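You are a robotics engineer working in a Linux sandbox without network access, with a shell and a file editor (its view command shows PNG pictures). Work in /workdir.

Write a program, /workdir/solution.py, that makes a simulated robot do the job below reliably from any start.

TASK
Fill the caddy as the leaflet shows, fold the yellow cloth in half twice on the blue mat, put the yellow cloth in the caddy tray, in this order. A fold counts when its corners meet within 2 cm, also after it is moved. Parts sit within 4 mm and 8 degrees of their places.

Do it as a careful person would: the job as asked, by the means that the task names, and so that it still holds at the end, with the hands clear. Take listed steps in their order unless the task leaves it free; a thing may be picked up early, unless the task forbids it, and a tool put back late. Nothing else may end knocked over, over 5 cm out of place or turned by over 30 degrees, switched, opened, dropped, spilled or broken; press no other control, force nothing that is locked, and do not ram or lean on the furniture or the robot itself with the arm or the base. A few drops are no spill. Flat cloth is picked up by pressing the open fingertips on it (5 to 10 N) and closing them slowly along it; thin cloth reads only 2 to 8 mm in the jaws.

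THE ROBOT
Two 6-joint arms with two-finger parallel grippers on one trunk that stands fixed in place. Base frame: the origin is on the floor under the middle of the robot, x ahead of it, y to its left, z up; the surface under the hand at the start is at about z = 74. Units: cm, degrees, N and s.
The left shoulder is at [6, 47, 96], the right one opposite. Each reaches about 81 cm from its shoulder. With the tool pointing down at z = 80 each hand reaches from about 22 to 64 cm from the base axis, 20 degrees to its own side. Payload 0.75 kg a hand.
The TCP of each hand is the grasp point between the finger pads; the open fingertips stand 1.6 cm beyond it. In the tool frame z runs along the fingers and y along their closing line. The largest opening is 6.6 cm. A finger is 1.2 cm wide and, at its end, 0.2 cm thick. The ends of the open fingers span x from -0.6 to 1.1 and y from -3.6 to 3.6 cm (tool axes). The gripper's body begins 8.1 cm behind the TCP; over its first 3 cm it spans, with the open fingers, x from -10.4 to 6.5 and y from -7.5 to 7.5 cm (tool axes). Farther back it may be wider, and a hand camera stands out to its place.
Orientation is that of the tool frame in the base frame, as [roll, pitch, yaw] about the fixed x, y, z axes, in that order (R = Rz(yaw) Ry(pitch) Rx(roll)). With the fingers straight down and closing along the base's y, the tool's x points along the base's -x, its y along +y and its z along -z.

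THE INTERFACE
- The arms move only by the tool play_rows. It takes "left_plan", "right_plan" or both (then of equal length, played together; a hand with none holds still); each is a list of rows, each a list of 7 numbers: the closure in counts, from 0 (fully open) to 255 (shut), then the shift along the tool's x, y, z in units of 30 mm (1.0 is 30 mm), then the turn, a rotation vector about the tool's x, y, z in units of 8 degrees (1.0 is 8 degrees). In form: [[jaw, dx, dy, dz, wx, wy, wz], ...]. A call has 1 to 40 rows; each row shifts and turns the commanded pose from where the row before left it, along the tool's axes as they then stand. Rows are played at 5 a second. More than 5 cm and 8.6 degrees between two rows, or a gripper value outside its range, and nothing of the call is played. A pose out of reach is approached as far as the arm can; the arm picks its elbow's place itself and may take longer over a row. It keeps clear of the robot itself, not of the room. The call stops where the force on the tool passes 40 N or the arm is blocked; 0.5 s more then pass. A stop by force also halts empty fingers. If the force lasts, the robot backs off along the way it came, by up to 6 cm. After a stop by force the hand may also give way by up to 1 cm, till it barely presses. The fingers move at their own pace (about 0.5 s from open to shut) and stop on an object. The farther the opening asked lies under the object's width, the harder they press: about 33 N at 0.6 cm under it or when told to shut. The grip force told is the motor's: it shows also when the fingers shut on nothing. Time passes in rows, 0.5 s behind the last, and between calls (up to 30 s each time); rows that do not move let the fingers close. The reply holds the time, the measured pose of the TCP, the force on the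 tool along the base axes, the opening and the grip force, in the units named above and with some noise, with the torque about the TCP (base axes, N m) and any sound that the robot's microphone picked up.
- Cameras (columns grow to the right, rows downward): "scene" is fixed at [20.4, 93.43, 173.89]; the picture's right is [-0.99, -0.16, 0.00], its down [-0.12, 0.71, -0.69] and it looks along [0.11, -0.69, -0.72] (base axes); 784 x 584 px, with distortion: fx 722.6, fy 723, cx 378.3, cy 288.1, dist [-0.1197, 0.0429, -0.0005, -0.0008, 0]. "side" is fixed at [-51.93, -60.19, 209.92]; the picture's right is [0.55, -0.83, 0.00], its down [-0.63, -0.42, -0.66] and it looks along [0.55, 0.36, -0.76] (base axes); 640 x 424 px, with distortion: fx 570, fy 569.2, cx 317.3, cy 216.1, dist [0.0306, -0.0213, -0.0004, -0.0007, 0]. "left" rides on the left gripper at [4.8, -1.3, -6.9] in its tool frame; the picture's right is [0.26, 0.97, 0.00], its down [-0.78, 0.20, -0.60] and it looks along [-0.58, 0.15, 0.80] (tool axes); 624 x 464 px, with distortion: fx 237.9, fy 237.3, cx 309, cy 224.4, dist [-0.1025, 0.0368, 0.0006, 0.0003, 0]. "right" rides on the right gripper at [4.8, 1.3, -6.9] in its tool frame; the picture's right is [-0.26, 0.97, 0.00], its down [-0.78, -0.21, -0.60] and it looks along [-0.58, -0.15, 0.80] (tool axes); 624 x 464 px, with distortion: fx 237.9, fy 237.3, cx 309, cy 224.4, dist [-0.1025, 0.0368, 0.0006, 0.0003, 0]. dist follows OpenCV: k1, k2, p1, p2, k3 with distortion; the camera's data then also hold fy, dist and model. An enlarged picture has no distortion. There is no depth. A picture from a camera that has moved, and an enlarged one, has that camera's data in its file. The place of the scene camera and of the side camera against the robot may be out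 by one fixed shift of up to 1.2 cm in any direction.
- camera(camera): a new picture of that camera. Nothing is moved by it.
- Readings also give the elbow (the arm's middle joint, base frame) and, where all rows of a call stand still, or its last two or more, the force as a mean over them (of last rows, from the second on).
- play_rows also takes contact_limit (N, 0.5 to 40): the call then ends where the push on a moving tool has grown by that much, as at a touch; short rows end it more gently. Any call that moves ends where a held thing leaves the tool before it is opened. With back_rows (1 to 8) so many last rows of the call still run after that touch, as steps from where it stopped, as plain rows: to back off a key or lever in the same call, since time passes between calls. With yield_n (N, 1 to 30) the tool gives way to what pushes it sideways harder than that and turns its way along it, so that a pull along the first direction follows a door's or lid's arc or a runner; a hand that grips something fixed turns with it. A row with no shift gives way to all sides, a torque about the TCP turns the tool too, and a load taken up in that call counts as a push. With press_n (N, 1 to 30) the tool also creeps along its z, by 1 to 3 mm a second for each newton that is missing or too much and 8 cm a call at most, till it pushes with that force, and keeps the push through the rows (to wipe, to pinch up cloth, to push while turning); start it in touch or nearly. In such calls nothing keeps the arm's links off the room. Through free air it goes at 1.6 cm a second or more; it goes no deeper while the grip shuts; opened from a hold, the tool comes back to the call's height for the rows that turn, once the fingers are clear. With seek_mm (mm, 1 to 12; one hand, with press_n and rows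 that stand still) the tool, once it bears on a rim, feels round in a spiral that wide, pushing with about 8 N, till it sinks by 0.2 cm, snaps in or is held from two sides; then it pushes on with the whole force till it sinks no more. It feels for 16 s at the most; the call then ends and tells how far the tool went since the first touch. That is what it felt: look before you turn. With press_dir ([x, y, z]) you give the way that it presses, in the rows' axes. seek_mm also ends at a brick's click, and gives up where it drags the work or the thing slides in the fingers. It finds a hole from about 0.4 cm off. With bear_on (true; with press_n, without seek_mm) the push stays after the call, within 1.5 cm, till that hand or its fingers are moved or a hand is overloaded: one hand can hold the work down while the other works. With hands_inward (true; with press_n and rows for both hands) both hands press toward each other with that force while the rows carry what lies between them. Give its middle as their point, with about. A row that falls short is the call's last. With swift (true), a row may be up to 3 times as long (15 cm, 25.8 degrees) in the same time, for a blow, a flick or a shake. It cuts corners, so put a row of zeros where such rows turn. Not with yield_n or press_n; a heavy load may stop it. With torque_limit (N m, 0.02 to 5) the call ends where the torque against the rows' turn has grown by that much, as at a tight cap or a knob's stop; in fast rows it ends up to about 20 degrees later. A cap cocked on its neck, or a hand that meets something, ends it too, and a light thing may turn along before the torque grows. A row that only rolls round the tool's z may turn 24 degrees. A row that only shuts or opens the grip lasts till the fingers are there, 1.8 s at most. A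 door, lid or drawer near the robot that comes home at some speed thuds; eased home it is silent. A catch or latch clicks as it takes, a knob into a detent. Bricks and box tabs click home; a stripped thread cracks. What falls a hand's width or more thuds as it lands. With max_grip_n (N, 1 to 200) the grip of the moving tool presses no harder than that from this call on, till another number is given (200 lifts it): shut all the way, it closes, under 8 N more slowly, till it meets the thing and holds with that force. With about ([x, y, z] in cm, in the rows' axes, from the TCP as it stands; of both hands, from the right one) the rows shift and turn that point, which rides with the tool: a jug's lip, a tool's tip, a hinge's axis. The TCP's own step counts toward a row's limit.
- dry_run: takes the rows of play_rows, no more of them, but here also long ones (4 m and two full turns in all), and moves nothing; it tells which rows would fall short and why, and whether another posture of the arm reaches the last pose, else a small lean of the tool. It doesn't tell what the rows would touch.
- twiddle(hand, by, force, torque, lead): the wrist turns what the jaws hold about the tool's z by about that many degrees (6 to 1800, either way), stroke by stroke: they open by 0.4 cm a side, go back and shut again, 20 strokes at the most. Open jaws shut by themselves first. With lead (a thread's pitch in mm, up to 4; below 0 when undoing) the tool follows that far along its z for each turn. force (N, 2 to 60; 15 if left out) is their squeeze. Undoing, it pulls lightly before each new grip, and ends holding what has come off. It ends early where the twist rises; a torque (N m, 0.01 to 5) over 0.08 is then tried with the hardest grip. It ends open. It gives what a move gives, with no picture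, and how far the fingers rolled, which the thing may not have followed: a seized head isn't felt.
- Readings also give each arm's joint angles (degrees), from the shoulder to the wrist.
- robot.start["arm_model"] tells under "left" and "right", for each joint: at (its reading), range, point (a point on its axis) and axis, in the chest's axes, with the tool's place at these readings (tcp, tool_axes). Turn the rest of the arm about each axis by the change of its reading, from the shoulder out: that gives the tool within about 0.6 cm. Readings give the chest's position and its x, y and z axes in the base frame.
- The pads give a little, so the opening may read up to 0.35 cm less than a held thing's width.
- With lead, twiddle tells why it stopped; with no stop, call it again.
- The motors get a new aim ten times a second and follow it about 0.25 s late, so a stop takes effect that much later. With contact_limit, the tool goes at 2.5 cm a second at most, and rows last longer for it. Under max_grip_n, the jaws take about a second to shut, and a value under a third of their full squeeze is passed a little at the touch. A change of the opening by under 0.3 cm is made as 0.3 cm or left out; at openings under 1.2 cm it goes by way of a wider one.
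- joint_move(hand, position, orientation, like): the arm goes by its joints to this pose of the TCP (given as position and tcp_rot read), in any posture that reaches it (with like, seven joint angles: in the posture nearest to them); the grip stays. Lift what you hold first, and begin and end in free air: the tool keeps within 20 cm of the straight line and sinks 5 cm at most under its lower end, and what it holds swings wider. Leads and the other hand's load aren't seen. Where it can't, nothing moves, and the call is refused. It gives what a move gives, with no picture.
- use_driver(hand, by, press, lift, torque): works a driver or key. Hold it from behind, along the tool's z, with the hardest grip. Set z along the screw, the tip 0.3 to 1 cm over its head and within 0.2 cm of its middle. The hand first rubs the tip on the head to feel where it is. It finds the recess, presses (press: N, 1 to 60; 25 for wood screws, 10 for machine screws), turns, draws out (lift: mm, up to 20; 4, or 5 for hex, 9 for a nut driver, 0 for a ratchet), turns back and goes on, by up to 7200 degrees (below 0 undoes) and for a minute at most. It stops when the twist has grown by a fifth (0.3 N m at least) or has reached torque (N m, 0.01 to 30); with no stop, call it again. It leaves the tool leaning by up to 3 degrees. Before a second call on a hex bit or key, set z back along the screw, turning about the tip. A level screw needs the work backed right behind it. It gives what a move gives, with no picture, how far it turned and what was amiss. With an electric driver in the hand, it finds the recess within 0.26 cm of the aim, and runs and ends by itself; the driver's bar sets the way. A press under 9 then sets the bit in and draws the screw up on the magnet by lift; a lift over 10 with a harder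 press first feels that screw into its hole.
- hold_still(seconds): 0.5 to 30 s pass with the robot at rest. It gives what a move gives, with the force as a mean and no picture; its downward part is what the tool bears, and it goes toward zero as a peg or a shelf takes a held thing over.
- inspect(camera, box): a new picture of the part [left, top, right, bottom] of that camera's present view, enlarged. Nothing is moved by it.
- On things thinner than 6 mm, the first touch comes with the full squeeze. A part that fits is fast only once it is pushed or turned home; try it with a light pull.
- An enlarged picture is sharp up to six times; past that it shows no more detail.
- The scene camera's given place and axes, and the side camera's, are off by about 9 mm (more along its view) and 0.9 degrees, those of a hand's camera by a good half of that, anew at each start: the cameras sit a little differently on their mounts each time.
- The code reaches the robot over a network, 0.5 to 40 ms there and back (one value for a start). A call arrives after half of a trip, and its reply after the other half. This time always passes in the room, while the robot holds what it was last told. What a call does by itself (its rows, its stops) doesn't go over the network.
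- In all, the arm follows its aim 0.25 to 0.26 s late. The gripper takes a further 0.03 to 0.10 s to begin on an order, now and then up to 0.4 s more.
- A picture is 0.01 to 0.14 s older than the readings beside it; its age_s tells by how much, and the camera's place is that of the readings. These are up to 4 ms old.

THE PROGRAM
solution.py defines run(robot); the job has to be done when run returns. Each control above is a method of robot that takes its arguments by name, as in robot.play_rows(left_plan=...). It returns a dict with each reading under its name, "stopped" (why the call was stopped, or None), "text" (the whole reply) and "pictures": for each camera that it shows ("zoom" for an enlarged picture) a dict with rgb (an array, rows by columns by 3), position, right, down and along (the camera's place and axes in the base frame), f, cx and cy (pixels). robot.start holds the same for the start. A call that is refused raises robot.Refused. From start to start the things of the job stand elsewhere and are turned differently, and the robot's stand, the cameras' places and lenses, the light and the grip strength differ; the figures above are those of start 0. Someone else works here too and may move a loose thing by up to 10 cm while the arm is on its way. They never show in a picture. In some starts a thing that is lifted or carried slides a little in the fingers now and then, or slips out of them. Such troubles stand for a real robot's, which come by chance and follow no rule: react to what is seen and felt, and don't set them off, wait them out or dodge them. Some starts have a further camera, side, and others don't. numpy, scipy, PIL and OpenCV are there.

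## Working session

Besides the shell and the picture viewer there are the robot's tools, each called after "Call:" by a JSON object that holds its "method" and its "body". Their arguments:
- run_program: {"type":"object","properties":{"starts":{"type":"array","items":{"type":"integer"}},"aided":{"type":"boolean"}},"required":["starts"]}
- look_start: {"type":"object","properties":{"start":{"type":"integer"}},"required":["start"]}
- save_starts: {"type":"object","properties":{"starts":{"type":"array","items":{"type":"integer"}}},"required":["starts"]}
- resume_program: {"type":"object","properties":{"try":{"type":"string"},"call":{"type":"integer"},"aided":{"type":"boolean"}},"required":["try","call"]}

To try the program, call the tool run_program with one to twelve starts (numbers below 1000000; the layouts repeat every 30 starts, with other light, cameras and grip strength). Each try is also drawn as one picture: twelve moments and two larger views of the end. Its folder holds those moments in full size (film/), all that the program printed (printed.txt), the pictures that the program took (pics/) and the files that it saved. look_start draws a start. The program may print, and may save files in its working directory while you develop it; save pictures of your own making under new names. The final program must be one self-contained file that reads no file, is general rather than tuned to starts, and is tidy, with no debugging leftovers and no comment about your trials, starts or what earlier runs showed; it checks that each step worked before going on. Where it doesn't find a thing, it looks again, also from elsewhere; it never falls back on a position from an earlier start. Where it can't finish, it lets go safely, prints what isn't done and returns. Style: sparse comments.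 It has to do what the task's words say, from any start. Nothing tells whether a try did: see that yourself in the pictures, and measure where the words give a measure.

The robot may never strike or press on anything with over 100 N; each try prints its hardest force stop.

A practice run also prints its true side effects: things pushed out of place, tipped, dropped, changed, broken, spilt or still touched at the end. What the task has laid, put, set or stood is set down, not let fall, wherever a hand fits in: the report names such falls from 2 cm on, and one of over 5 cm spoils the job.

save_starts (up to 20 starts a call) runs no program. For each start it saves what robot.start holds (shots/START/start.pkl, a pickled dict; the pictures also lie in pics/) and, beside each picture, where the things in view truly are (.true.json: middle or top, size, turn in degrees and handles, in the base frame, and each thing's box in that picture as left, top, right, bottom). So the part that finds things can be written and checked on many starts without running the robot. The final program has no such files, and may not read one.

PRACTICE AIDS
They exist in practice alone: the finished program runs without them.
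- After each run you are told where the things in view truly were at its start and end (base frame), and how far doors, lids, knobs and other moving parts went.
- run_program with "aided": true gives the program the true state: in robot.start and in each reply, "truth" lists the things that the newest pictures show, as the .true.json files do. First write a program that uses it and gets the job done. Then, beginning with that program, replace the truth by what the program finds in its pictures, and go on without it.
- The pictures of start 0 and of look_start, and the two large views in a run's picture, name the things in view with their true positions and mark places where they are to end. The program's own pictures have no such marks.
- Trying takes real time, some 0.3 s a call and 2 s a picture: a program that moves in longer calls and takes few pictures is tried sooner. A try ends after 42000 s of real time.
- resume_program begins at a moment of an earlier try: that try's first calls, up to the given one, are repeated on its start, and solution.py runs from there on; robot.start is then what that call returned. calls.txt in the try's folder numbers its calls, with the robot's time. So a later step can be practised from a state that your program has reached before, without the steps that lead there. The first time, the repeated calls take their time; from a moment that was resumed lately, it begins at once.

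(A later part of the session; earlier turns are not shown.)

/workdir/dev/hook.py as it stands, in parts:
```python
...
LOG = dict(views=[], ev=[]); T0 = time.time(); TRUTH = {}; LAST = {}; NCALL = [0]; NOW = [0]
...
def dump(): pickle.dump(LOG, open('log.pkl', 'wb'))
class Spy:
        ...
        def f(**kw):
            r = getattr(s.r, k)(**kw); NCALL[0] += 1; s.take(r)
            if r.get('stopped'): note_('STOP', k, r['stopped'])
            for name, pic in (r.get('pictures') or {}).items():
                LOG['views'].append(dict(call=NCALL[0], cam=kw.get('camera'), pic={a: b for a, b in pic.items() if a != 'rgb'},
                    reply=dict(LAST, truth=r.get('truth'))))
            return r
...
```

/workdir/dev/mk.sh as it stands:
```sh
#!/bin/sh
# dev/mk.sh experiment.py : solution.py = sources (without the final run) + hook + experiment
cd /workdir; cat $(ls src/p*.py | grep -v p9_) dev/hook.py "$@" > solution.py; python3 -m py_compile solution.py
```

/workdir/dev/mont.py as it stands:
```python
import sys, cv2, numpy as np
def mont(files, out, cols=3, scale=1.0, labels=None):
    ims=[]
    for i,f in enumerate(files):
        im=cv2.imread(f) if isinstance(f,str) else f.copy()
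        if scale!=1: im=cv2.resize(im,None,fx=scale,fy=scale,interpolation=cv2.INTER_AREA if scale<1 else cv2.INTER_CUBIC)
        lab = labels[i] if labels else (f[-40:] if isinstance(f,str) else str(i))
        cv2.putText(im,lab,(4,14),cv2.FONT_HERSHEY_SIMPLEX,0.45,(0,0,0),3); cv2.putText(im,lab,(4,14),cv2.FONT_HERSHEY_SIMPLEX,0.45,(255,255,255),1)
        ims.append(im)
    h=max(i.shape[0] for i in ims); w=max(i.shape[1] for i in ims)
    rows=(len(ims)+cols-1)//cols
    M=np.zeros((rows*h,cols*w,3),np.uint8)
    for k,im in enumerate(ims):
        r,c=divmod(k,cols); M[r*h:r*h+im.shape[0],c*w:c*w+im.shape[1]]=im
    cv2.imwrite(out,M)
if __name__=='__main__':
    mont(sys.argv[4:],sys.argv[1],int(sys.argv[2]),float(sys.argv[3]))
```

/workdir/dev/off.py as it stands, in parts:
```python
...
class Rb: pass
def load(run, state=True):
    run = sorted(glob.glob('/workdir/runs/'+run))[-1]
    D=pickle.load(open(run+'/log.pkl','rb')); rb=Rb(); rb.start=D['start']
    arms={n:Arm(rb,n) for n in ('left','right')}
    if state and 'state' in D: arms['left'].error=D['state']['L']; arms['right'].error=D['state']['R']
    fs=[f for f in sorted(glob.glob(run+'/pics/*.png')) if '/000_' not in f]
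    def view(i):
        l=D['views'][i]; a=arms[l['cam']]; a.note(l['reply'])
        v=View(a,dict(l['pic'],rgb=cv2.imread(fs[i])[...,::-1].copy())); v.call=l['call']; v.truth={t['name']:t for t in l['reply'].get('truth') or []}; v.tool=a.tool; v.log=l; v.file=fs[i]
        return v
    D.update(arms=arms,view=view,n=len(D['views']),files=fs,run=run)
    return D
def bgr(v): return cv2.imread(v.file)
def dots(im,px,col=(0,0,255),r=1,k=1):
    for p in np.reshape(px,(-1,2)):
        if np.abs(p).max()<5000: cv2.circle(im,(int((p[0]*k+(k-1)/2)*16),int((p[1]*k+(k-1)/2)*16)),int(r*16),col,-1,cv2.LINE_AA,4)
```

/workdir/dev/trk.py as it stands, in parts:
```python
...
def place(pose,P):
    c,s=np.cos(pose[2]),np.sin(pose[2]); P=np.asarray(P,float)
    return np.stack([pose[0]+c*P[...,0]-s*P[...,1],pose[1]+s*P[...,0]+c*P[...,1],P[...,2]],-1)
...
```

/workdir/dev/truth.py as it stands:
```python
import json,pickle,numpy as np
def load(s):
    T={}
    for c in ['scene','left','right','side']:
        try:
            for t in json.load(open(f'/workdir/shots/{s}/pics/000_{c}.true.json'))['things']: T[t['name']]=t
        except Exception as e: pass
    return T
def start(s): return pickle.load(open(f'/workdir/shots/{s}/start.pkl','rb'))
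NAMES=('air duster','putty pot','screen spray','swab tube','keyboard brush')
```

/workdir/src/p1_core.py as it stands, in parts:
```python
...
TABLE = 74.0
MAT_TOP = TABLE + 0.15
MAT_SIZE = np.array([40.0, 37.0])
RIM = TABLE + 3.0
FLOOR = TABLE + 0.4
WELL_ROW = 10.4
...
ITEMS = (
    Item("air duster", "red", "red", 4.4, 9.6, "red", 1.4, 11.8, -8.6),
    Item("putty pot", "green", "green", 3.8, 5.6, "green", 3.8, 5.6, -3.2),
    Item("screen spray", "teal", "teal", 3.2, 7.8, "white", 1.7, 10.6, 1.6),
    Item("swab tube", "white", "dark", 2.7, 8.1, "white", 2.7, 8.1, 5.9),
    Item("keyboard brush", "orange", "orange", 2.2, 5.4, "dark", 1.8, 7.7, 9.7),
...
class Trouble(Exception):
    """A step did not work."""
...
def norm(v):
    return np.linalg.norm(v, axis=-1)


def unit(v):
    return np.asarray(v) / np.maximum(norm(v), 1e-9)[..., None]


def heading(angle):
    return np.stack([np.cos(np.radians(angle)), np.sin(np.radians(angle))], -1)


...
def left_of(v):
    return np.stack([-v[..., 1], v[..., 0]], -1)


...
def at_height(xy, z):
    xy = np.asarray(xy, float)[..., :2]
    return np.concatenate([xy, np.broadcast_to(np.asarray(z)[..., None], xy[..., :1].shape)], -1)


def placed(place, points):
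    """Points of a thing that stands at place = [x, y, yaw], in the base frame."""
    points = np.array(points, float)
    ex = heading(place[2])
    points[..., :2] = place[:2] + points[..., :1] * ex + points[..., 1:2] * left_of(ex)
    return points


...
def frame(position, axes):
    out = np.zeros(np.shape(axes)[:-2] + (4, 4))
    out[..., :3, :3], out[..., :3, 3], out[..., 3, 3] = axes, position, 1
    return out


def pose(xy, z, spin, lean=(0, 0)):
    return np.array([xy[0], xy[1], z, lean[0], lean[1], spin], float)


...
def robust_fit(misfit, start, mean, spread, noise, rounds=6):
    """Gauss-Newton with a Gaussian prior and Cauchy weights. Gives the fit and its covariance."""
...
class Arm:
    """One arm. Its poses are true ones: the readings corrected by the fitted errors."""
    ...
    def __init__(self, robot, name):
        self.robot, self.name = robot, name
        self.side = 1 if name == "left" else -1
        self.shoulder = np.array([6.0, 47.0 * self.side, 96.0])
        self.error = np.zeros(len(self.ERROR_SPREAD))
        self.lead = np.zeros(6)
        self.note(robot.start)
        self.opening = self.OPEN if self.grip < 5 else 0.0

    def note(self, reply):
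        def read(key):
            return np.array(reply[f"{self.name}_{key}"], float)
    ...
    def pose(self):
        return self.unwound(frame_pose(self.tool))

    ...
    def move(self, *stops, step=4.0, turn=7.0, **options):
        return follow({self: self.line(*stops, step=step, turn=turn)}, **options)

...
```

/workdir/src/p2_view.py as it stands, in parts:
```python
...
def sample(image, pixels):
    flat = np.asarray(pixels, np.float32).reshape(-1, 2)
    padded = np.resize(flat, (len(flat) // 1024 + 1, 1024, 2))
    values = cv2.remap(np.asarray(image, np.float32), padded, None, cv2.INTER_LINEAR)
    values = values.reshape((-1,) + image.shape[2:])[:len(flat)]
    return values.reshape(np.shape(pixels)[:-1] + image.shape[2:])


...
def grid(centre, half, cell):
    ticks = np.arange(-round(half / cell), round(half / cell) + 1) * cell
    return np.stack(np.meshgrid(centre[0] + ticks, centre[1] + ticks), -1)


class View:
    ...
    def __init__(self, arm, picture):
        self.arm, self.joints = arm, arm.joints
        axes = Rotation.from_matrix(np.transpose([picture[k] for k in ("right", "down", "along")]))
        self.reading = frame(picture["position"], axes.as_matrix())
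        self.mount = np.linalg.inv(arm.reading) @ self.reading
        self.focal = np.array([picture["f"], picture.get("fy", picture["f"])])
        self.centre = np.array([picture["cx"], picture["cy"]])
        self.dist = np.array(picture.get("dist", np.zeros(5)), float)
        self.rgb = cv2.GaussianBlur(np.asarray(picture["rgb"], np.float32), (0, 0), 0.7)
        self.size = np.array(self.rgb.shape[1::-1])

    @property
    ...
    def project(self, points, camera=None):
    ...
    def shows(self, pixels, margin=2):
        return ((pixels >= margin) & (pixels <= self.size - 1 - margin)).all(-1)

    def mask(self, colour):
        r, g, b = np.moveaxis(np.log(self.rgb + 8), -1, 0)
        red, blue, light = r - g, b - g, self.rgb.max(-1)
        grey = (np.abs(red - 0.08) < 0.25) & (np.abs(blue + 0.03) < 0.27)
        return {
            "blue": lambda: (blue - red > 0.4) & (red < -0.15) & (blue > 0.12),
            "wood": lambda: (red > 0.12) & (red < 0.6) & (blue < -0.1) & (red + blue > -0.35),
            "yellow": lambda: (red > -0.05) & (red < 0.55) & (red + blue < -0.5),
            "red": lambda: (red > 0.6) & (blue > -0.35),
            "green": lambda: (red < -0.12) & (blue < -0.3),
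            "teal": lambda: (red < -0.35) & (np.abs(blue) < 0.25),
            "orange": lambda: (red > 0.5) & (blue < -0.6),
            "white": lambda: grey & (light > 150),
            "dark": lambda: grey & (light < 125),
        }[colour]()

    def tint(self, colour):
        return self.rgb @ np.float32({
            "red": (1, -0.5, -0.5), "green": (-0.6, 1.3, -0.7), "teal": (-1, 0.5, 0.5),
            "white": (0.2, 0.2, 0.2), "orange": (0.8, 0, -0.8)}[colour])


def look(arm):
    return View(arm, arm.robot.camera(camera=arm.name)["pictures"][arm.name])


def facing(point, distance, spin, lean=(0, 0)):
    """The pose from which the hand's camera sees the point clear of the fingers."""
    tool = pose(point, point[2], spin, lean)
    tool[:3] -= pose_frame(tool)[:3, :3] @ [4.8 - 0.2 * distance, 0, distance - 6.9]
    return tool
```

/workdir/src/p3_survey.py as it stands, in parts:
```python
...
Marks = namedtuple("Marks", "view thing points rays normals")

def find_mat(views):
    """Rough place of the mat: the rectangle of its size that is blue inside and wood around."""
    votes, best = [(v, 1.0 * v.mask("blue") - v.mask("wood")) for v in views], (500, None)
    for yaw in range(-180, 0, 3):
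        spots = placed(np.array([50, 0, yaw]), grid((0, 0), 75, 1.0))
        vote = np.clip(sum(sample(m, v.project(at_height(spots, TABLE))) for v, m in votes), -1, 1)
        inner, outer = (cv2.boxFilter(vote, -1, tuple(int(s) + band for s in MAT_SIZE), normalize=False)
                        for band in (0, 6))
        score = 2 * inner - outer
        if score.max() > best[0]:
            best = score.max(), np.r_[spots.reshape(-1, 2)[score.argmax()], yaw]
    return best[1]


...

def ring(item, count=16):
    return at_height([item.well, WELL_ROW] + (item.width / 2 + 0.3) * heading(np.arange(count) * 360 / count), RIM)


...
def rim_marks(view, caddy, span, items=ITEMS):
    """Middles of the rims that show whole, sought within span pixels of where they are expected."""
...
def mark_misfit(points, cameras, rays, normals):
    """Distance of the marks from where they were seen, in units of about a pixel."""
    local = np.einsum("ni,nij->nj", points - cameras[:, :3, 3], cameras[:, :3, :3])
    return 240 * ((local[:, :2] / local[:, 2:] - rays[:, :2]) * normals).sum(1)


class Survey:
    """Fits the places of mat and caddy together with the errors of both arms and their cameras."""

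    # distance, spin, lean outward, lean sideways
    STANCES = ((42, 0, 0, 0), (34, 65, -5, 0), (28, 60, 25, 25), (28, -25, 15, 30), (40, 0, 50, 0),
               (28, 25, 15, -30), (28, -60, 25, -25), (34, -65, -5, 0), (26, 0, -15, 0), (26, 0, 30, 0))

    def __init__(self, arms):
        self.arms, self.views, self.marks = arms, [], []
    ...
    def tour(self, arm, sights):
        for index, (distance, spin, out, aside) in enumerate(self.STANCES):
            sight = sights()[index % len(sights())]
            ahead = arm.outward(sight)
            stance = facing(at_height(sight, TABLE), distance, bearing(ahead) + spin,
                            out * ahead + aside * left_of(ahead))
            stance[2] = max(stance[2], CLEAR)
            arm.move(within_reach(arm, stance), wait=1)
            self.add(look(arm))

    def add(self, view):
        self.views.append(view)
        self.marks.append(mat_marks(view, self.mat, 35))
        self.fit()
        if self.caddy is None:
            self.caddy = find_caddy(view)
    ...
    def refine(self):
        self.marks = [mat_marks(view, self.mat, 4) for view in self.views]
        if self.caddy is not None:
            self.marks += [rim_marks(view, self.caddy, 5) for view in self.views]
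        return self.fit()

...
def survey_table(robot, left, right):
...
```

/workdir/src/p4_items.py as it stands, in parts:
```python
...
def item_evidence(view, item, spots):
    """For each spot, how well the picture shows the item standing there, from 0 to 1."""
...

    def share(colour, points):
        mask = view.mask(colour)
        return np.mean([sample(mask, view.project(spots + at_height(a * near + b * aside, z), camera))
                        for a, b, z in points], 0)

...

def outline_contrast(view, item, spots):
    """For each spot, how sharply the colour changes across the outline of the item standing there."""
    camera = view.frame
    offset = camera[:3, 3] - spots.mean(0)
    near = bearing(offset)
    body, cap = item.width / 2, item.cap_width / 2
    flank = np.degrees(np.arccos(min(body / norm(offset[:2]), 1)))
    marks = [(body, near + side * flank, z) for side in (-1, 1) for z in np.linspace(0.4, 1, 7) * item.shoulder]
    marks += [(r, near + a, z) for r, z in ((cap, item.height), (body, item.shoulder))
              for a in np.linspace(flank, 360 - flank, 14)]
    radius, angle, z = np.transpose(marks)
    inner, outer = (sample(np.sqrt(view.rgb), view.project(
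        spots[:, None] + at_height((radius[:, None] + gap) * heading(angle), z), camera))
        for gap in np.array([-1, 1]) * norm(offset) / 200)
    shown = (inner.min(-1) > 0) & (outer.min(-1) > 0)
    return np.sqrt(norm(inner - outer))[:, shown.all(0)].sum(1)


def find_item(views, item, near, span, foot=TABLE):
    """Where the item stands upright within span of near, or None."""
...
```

```bash
cd /workdir && python3 - <<'E'
p='src/p2_view.py'; s=open(p).read()
s=s.replace('(red > 0.5) & (blue < -0.6)','(red > 0.42) & (blue < -0.48)')
s=s.replace('''        self.rgb = cv2.GaussianBlur(np.asarray(picture["rgb"], np.float32), (0, 0), 0.7)
        self.size = np.array(self.rgb.shape[1::-1])
''','''        self.raw = cv2.GaussianBlur(np.asarray(picture["rgb"], np.float32), (0, 0), 0.7)
        self.size = np.array(self.raw.shape[1::-1])

    @property
    def rgb(self):
        return self.raw * self.arm.balance
''')
open(p,'w').write(s)
p='src/p1_core.py'; s=open(p).read()
s=s.replace("        self.lead = np.zeros(6)\n        self.note","        self.balance = np.ones(3, np.float32)\n        self.lead = np.zeros(6)\n        self.note")
s=s.replace("RIM = TABLE","MAT_COLOUR = np.float32([74, 104, 135])\nRIM = TABLE")
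open(p,'w').write(s)
p='src/p3_survey.py'; s=open(p).read()
s=s.replace('''            self.add(look(arm))
''','''            self.add(look(arm))
        blues = [sample(m.view.raw, m.view.project(m.rays, np.eye(4)) - 5 * m.normals)
                 for m in self.marks if m.view.arm is arm and m.thing == "mat" and len(m.points)]
        if not blues:
            raise Trouble(f"the {arm.name} camera does not see the mat")
        arm.balance = MAT_COLOUR / np.median(np.concatenate(blues), 0)
''')
open(p,'w').write(s)
p='dev/off.py'; s=open(p).read()
s=s.replace("    fs=[f for","    if state and 'bal' in D.get('state',{}): arms['left'].balance,arms['right'].balance=D['state']['bal']\n    fs=[f for")
open(p,'w').write(s)
E
cat > dev/it.py <<'E'
from off import *
import time
D=load('009_start28'); T=TR.load(28); ims=[]
V=[D['view'](i) for i in range(21)]
for a in D['arms'].values():
    a.balance=MAT_COLOUR/np.median(np.concatenate([v.raw[v.mask('blue')] for v in V if v.arm is a]),0); print(a.balance)
for it in ITEMS:
    t=time.time(); c=find_item(V[11:],it,D['state']['caddy'],40); print(it.name,c,T[it.name]['centre'][:2],np.array([item_evidence(v,it,at_height(np.array(T[it.name]['centre'][:2])+[.25,-.35],TABLE)[None])[0] for v in V]))
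    c=at_height(c,TABLE); L=[]
    for v in V:
        p=v.project(np.array([c,c+[0,0,it.height]]))
        if v.shows(p,5).all() and item_evidence(v,it,c[None])[0]>.3: L.append((-norm(p[0]-p[1]),id(v),v,p))
    L.sort(key=lambda e:e[0])
    for _,_,v,p in L[:2]:
        o=p.mean(0).round()-55; im=cv2.resize(cv2.getRectSubPix(bgr(v),(111,111),tuple(map(float,o+55))),None,fx=3,fy=3,interpolation=cv2.INTER_CUBIC)
        for r,z in ((it.width/2,0),(it.width/2,it.shoulder),(it.cap_width/2,it.height)): dots(im,v.project(c+at_height(r*heading(np.arange(0,360,15)),z))-o,(255,255,0),1,3)
        ims.append(im)
mont([ims[2*j+i] for i in range(2) for j in range(5)],'view/a.png',5,1)
E
python3 dev/it.py
```

```text
[1.1  1.09 1.07]
[1.04 1.04 1.01]
air duster [40.92  4.28] [40.6, 4.7] [1.   1.   0.   0.53 0.   0.   0.   0.   1.   1.   0.   0.   1.   0.   1.   0.   0.   0.   0.   0.   0.53]
putty pot [ 31.67 -14.22] [31.5, -13.9] [0.   1.   0.   0.   0.   0.   0.   0.   1.   0.   0.   0.51 0.39 0.   0.   0.   0.   0.   1.   0.5  0.  ]
screen spray [ 38.02 -17.92] [37.8, -17.7] [0.   0.5  0.   0.   0.   0.   0.   0.   0.   0.   0.   0.41 0.   0.   0.   0.   0.   0.   0.69 0.57 0.  ]
swab tube [82.32  5.43] [35.3, 0.0] [1.   1.   0.   0.   0.   0.   0.   0.   0.44 0.   0.   1.   0.92 1.   0.   0.   0.   0.   1.   0.   0.  ]
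keyboard brush [40.37 -6.42] [40.1, -6.1] [0.5  1.   0.   0.   0.   0.   0.   0.   0.82 0.   0.   0.71 0.87 0.15 0.   0.   0.   0.25 0.   0.75 0.  ]
```

```bash
cd /workdir && python3 - <<'E'
p='src/p4_items.py'; s=open(p).read()
a=s.index('    def share(colour'); b=s.index('def outline_contrast')
s=s[:a]+'''    def around(image, radius, angles, z):
        offsets = radius * heading(np.array(angles))
        return sample(image, view.project(
            np.array([spots + at_height(a * near + b * aside, z) for a, b in offsets]), camera))

    body, shades = item.width / 2, np.sqrt(view.rgb)
    label = np.mean([around(view.mask(item.label), body, (-40, 0, 40), z * item.shoulder)
                     for z in (0.45, 0.6)], (0, 1))
    top = around(view.mask(item.cap), item.cap_width / 4, (0, 90, 180, 270), item.height).mean(0)
    contrast = norm(around(shades, body + 0.6, (100, 150, 210, 260), item.height)
                    - around(shades, 0, (0,), item.height))
    ground = around(view.mask("wood") | view.mask("blue"), body + 1.2, (-100, -50, 0, 50, 100), 0).mean(0)
    return (np.sqrt(label) * top * np.clip(contrast / 1.5 - 0.7, 0, 1).mean(0)
            * np.where(spots[:, 2] > TABLE, 1, np.clip(0.35 + 1.5 * ground, 0, 1)))


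'''+s[b:]
open(p,'w').write(s)
E
python3 dev/it.py
```

```text
[1.1  1.09 1.07]
[1.04 1.04 1.01]
air duster [40.92  4.28] [40.6, 4.7] [1.   1.   0.   0.38 0.   0.   0.   0.   1.   1.   0.   0.   1.   0.   1.   0.   0.   0.   0.   0.   0.55]
putty pot [ 31.67 -14.22] [31.5, -13.9] [0.   1.   0.   0.   0.   0.   0.   0.   1.   0.   0.   0.55 0.36 0.   0.   0.   0.   0.   1.   0.12 0.  ]
screen spray [ 38.02 -17.92] [37.8, -17.7] [0.   1.   0.   0.   0.   0.   0.   0.   1.   0.   0.   0.39 0.   0.   0.   0.   0.   0.   0.82 0.62 0.  ]
swab tube [35.57 -0.32] [35.3, 0.0] [1.   1.   0.   0.   0.   0.   0.   0.   0.91 0.   0.   1.   0.95 1.   0.   0.   0.   0.   1.   0.   0.  ]
keyboard brush [40.32 -6.42] [40.1, -6.1] [0.61 1.   0.   0.   0.   0.   0.   0.   0.65 0.   0.   0.8  0.66 0.76 0.   0.   0.   0.59 0.25 0.34 0.  ]
```

View /workdir/view/a.png

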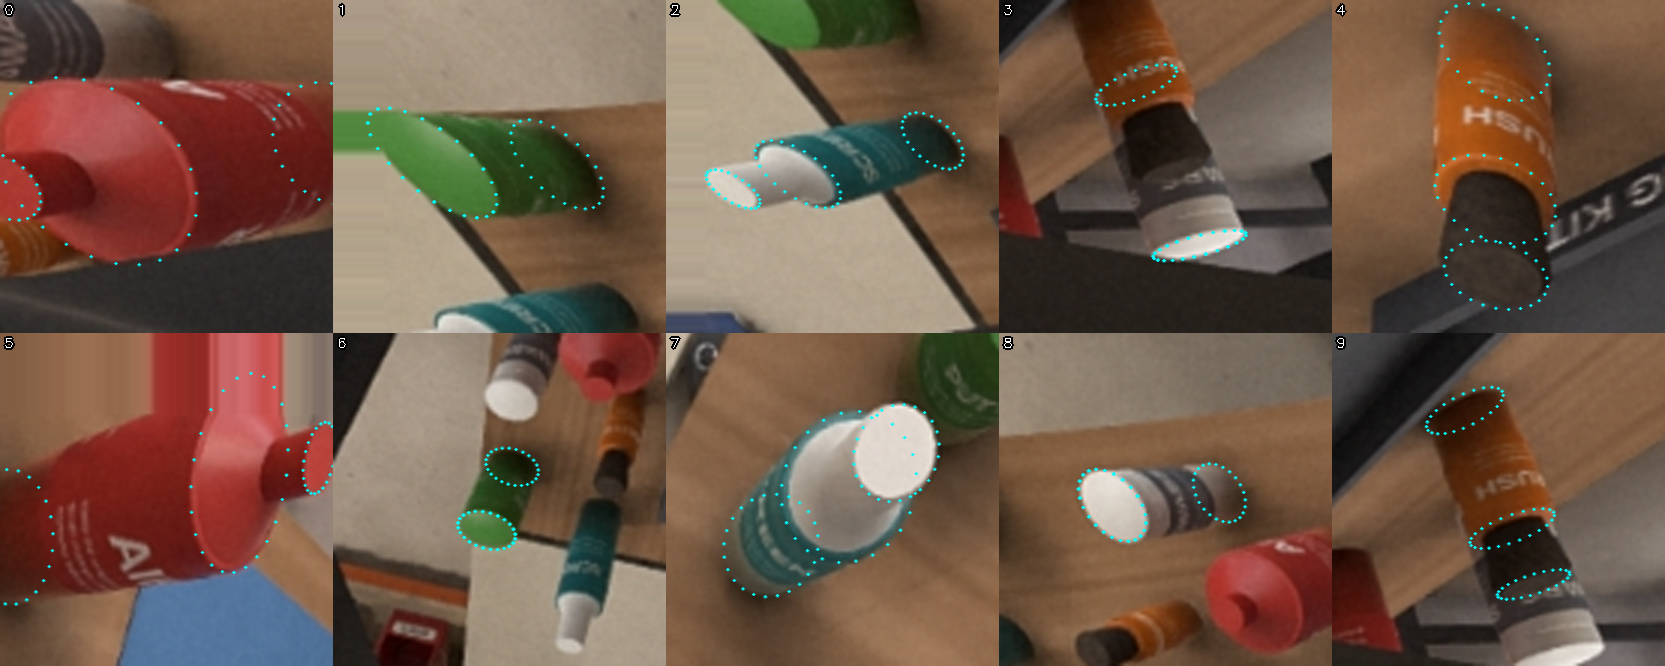

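```bash
cd /workdir && cat > dev/x3.py <<'E'
def run(robot):
    robot = Spy(robot); L, R = Arm(robot, 'left'), Arm(robot, 'right')
    try:
        s = survey_table(robot, L, R)
        LOG['state'] = dict(L=L.error, R=R.error, mat=s.mat, caddy=s.caddy, bal=(L.balance, R.balance))
        print('fit %.2f' % s.refine())
        R.move(pose((40, -20), 100, 0), facing(np.array([42, 10, 108.]), 26, 90, (0, 85)), wait=1)
        for spin in (0, -90):
            L.move(pose((42, 10), 98, spin), wait=1); look(R)
    finally: dump()
E
dev/mk.sh dev/x3.py
```

```text
(no output)
```

Call:
{"method": "run_program", "body": {"starts": [12], "aided": true}}

```text
start 12: the program ran to its end; ended at 77 s after 49 calls; force stops 0; side effects: none; picture: runs/011_start12/film.png
truly, at the start (base frame, cm): air duster middle [40.7, -8.3, 79.9], turned -96.0 degrees; putty pot middle [39.6, -19.7, 76.8], turned -145.0 degrees; screen spray middle [46.5, -19.8, 79.3], turned -94.0 degrees; swab tube middle [37.3, -2.0, 78.0], turned -70.0 degrees; keyboard brush middle [49.3, -29.1, 77.8], turned 115.0 degrees; yellow cloth middle [55.2, 19.9, 76.4], its own corners [[45.2, 19.6, 75.2], [50.9, 16.1, 74.3], [63.8, 16.0, 74.4], [54.2, 28.5, 74.3]], 22% lying open; blue mat top [48.9, 23.2, 74.2], turned -77.0 degrees; caddy tray top [58.9, -10.4, 74.4], turned -77.0 degrees; caddy middle [61.8, -9.8, 75.5], turned -77.0 degrees
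truly, at the end (base frame, cm): air duster middle [40.7, -8.3, 79.9], turned -96.0 degrees; putty pot middle [39.6, -19.7, 76.8], turned -145.0 degrees; screen spray middle [46.5, -19.8, 79.3], turned -94.0 degrees; swab tube middle [37.3, -2.0, 78.0], turned -70.0 degrees; keyboard brush middle [49.3, -29.1, 77.8], turned 115.0 degrees; yellow cloth middle [55.2, 19.9, 76.4], its own corners [[45.2, 19.6, 75.2], [50.9, 16.1, 74.3], [63.8, 16.0, 74.4], [54.2, 28.5, 74.3]], 22% lying open; blue mat top [48.9, 23.2, 74.2], turned -77.0 degrees; caddy tray top [58.9, -10.4, 74.4], turned -77.0 degrees; caddy middle [61.8, -9.8, 75.5], turned -77.0 degrees
truly, parts that move: white spares box right front ear turns from 90 (shut) to 0 (open) degrees: -0 at the start, -0 to -0 on the way, -0 at the end; white spares box right side turns from 90 (shut) to 0 (open) degrees: 0 at the start, 0 to 0 on the way, 0 at the end; white spares box right back ear turns from 90 (shut) to 0 (open) degrees: 0 at the start, 0 to 0 on the way, 0 at the end; white spares box right lid wing turns from 90 (shut) to 0 (open) degrees: 0 at the start, 0 to 0 on the way, 0 at the end; white spares box wall top turns from 90 (shut) to 0 (open) degrees: -0 at the start, -0 to -0 on the way, -0 at the end; white spares box inner wall turns from 90 (shut) to 0 (open) degrees: 0 at the start, 0 to 0 on the way, 0 at the end; white spares box front wall turns from 90 (shut) to 0 (open) degrees: -0 at the start, -0 to -0 on the way, -0 at the end; white spares box back wall turns from 90 (shut) to 0 (open) degrees: -0 at the start, -0 to -0 on the way, -0 at the end
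fit 0.13
```

```bash
cd /workdir && python3 - <<'E'
import sys,time; sys.path.insert(0,'dev')
from off import *
D=load('*_start12'); ims=[]; L=D['arms']['left']
for i,ax in ((21,0),(22,1)):
    v=D['view'](i); L.note(v.log['reply']); T=L.tool
    g=grid((0,10),14,0.04); P=T[:3,3]+g[...,:1]*T[:3,ax]-g[...,1:]*T[:3,2]
    im=np.clip(sample(bgr(v).astype('f4'),v.project(P))*1.6,0,255).astype('u1')
    for k in range(0,701,50): im[k,::3]=(0,255,255); im[::3,k]=(0,255,255)
    im[100]=(0,0,255); im[:,350]=(0,0,255); ims.append(im[::-1].copy())
mont(ims,'view/a.png',2,1,['x','y'])
E
```

```text
(no output)
```

View /workdir/view/a.png

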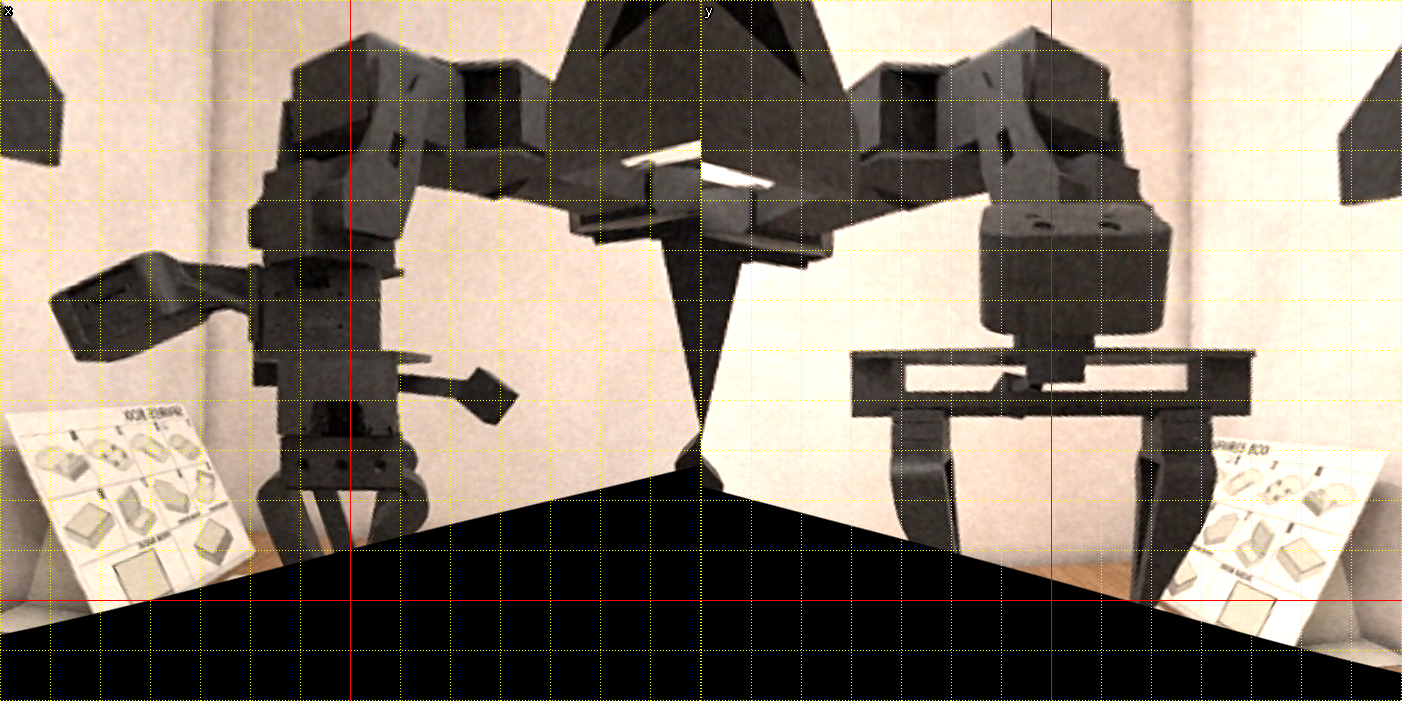

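```bash
cd /workdir && python3 - <<'E'
p='src/p3_survey.py'; s=open(p).read()
a=s.index('def find_mat'); b=s.index('def ring(')
s=s[:a]+'''def find_rectangle(views, colour, size, yaws):
    """Rough place of the rectangle of this size that has this colour inside and wood around it."""
    votes = [(view, 1.0 * view.mask(colour) - view.mask("wood")) for view in views]
    best = size.prod() / 3, None
    for yaw in yaws:
        spots = placed(np.array([50, 0, yaw]), grid((0, 0), 75, 1.0))
        vote = np.clip(sum(sample(m, v.project(at_height(spots, TABLE))) for v, m in votes), -1, 1)
        inner, outer = (cv2.boxFilter(vote, -1, tuple(int(s) + band for s in size), normalize=False)
                        for band in (0, 6))
        score = 2 * inner - outer
        if score.max() > best[0]:
            best = score.max(), np.r_[spots.reshape(-1, 2)[score.argmax()], yaw]
    return best[1]


def border(size):
    """Points round a rectangle, with their outward directions."""
    corners = size / 2 * [[-1, -1], [1, -1], [1, 1], [-1, 1]]
    sides = [np.linspace(a, b, 42)[1:-1] for a, b in zip(corners, np.roll(corners, -1, 0))]
    return np.concatenate(sides), np.repeat([-90, 0, 90, 180], 40)


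def edge_marks(view, thing, colour, place, points, outward, span):
    """Where the colour gives way to wood, sought within span pixels of these points."""
    outward, expected = heading(place[2] + outward), placed(place, points)
    pixels = view.project(expected)
    normals = unit(left_of(view.project(expected + 0.01 * at_height(left_of(outward), 0)) - pixels))
    steps = np.arange(-span - 5, span + 5.1, 0.5)
    lines = pixels[:, None] + steps[:, None] * normals[:, None]
    inside, wood = (np.roll(ndimage.uniform_filter1d(sample(view.mask(name), lines), 5), shift, 1)
                    for name, shift in ((colour, 7), ("wood", -7)))
    between = (inside * wood > 0.9) & (np.abs(steps) <= span)
    rise = np.maximum(np.gradient(sample(view.tint("orange"), lines), axis=1), 1e-3)
    peak = steps[(rise * between).argmax(1)]
    offset = np.average(steps + 0 * rise, 1, rise ** 2 * (np.abs(steps - peak[:, None]) <= 2.5))
    found = between.any(1)
    return Marks(view, thing, points[found], view.rays(pixels + offset[:, None] * normals)[found], normals[found])


def mat_marks(view, mat, span):
    points, outward = border(MAT_SIZE)
    return edge_marks(view, "mat", "blue", mat, at_height(points, MAT_TOP), outward, span)


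def wall_marks(view, caddy, span):
    points, outward = border(CADDY_SIZE)
    faces_camera = ((view.frame[:2, 3] - placed(caddy, points)) * heading(caddy[2] + outward)).sum(1) > 0
    heights = np.where(faces_camera, TABLE, np.where(points[:, 1] > WELL_ROW - 3, RIM, WALL_TOP))
    return edge_marks(view, "caddy", "dark", caddy, at_height(points, heights), outward, span)


'''+s[b:]
s=s.replace('find_mat(views)','find_rectangle(views, "blue", MAT_SIZE, range(-180, 0, 3))')
s=s.replace('''class Survey:''','''def track_caddy(view, caddy):
    """The caddy's place, measured anew near the given one, or None."""
    camera = view.frame
    for span in (12, 4):
        marks = wall_marks(view, caddy, span), rim_marks(view, caddy, span)
        points, rays, normals = (np.concatenate(part) for part in list(zip(*marks))[2:])
        if len(points) < 25:
            return None

        def misfit(place):
            return mark_misfit(placed(place, points), camera[None].repeat(len(points), 0), rays, normals)

        caddy, covariance = robust_fit(misfit, caddy, caddy, (1, 1, 3), 0.4)
    return caddy if np.median(np.abs(misfit(caddy))) < 1 and np.trace(covariance) < 0.1 else None


class Survey:''')
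open(p,'w').write(s)
p='src/p1_core.py'; s=open(p).read()
s=s.replace("RIM = TABLE + 3.0\n","CADDY_SIZE = np.array([24.0, 26.8])\nWALL_TOP = TABLE + 2.2\nRIM = TABLE + 3.0\n")
open(p,'w').write(s)
E
python3 - <<'E'
import sys,time; sys.path.insert(0,'dev')
from off import *
for run in ('011_start12','009_start28'):
    D=load(run); c=D['state']['caddy']; M=[]; out=[]
    for i in range(21):
        v=D['view'](i); m=wall_marks(v,c,5); M.append((m,v.frame)); t=track_caddy(v,c+[.3,.3,1]); out.append('-' if t is None else t-c)
    print(len(mat_marks(v,D['state']['mat'],4).points),*out)
    P,Ry,N=(np.concatenate([m[k] for m,_ in M]) for k in (2,3,4)); C=np.concatenate([f[None].repeat(len(m.points),0) for m,f in M])
    def mis(x):
        Q=P.copy(); low=P[:,2]<74.1
        Q[:,:2]*=1+np.where(low[:,None],x[:2],x[2:4])/(CADDY_SIZE/2); Q[:,2]+=np.where(low,0,np.where(P[:,2]>76.9,x[5],x[4])); Q[:,:2]+=x[6:8]
        return mark_misfit(placed(c,Q),C,Ry,N)
    x,cov=robust_fit(mis,np.zeros(8),np.zeros(8),np.ones(8),.4); print(x,np.median(np.abs(mis(x))),np.median(np.abs(mis(0*x))),len(P))
E
```

```text
55 [ 0.04 -0.01  0.13] [ 0.   -0.02 -0.1 ] - [ 0.21 -0.04  0.31] [-0.03  0.   -0.07] - [-0.01 -0.15  0.08] [ 0.15 -0.34  0.33] [-0.05  0.01  0.09] [-0.02 -0.02  0.03] - [0.02 0.01 0.07] [-0.04 -0.01  0.02] [-0.01 -0.    0.05] [ 0.   -0.01  0.12] [-0.02 -0.   -0.02] [-0.01  0.01  0.04] [ 0.02 -0.   -0.01] [ 0.03 -0.04  0.14] [-0.03 -0.04  0.12] [ 0.01 -0.    0.01]
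[-0.02 -0.    0.    0.01  0.01 -0.05  0.01 -0.  ] 0.216422507719654 0.24416697829918496 1928
107 [ 0.03 -0.06  0.3 ] [ 0.01 -0.06  0.08] - [ 0.06 -0.02  0.09] [ 0.01 -0.05  0.02] - [-0.05 -0.    0.25] - [0.02 0.01 0.16] [-0.02 -0.03  0.07] - [ 0.02 -0.03  0.12] [-0.02 -0.02  0.08] [-0.02 -0.    0.07] [-0.01 -0.05  0.09] [ 0.04 -0.01  0.05] [-0.04 -0.    0.08] [-0.01 -0.02  0.08] [ 0.01 -0.03  0.16] [-0.03 -0.    0.1 ] [-0.02  0.    0.09]
[-0.01 -0.02 -0.    0.01 -0.   -0.03  0.02 -0.01] 0.18632599561013238 0.23076064249870548 1705
```

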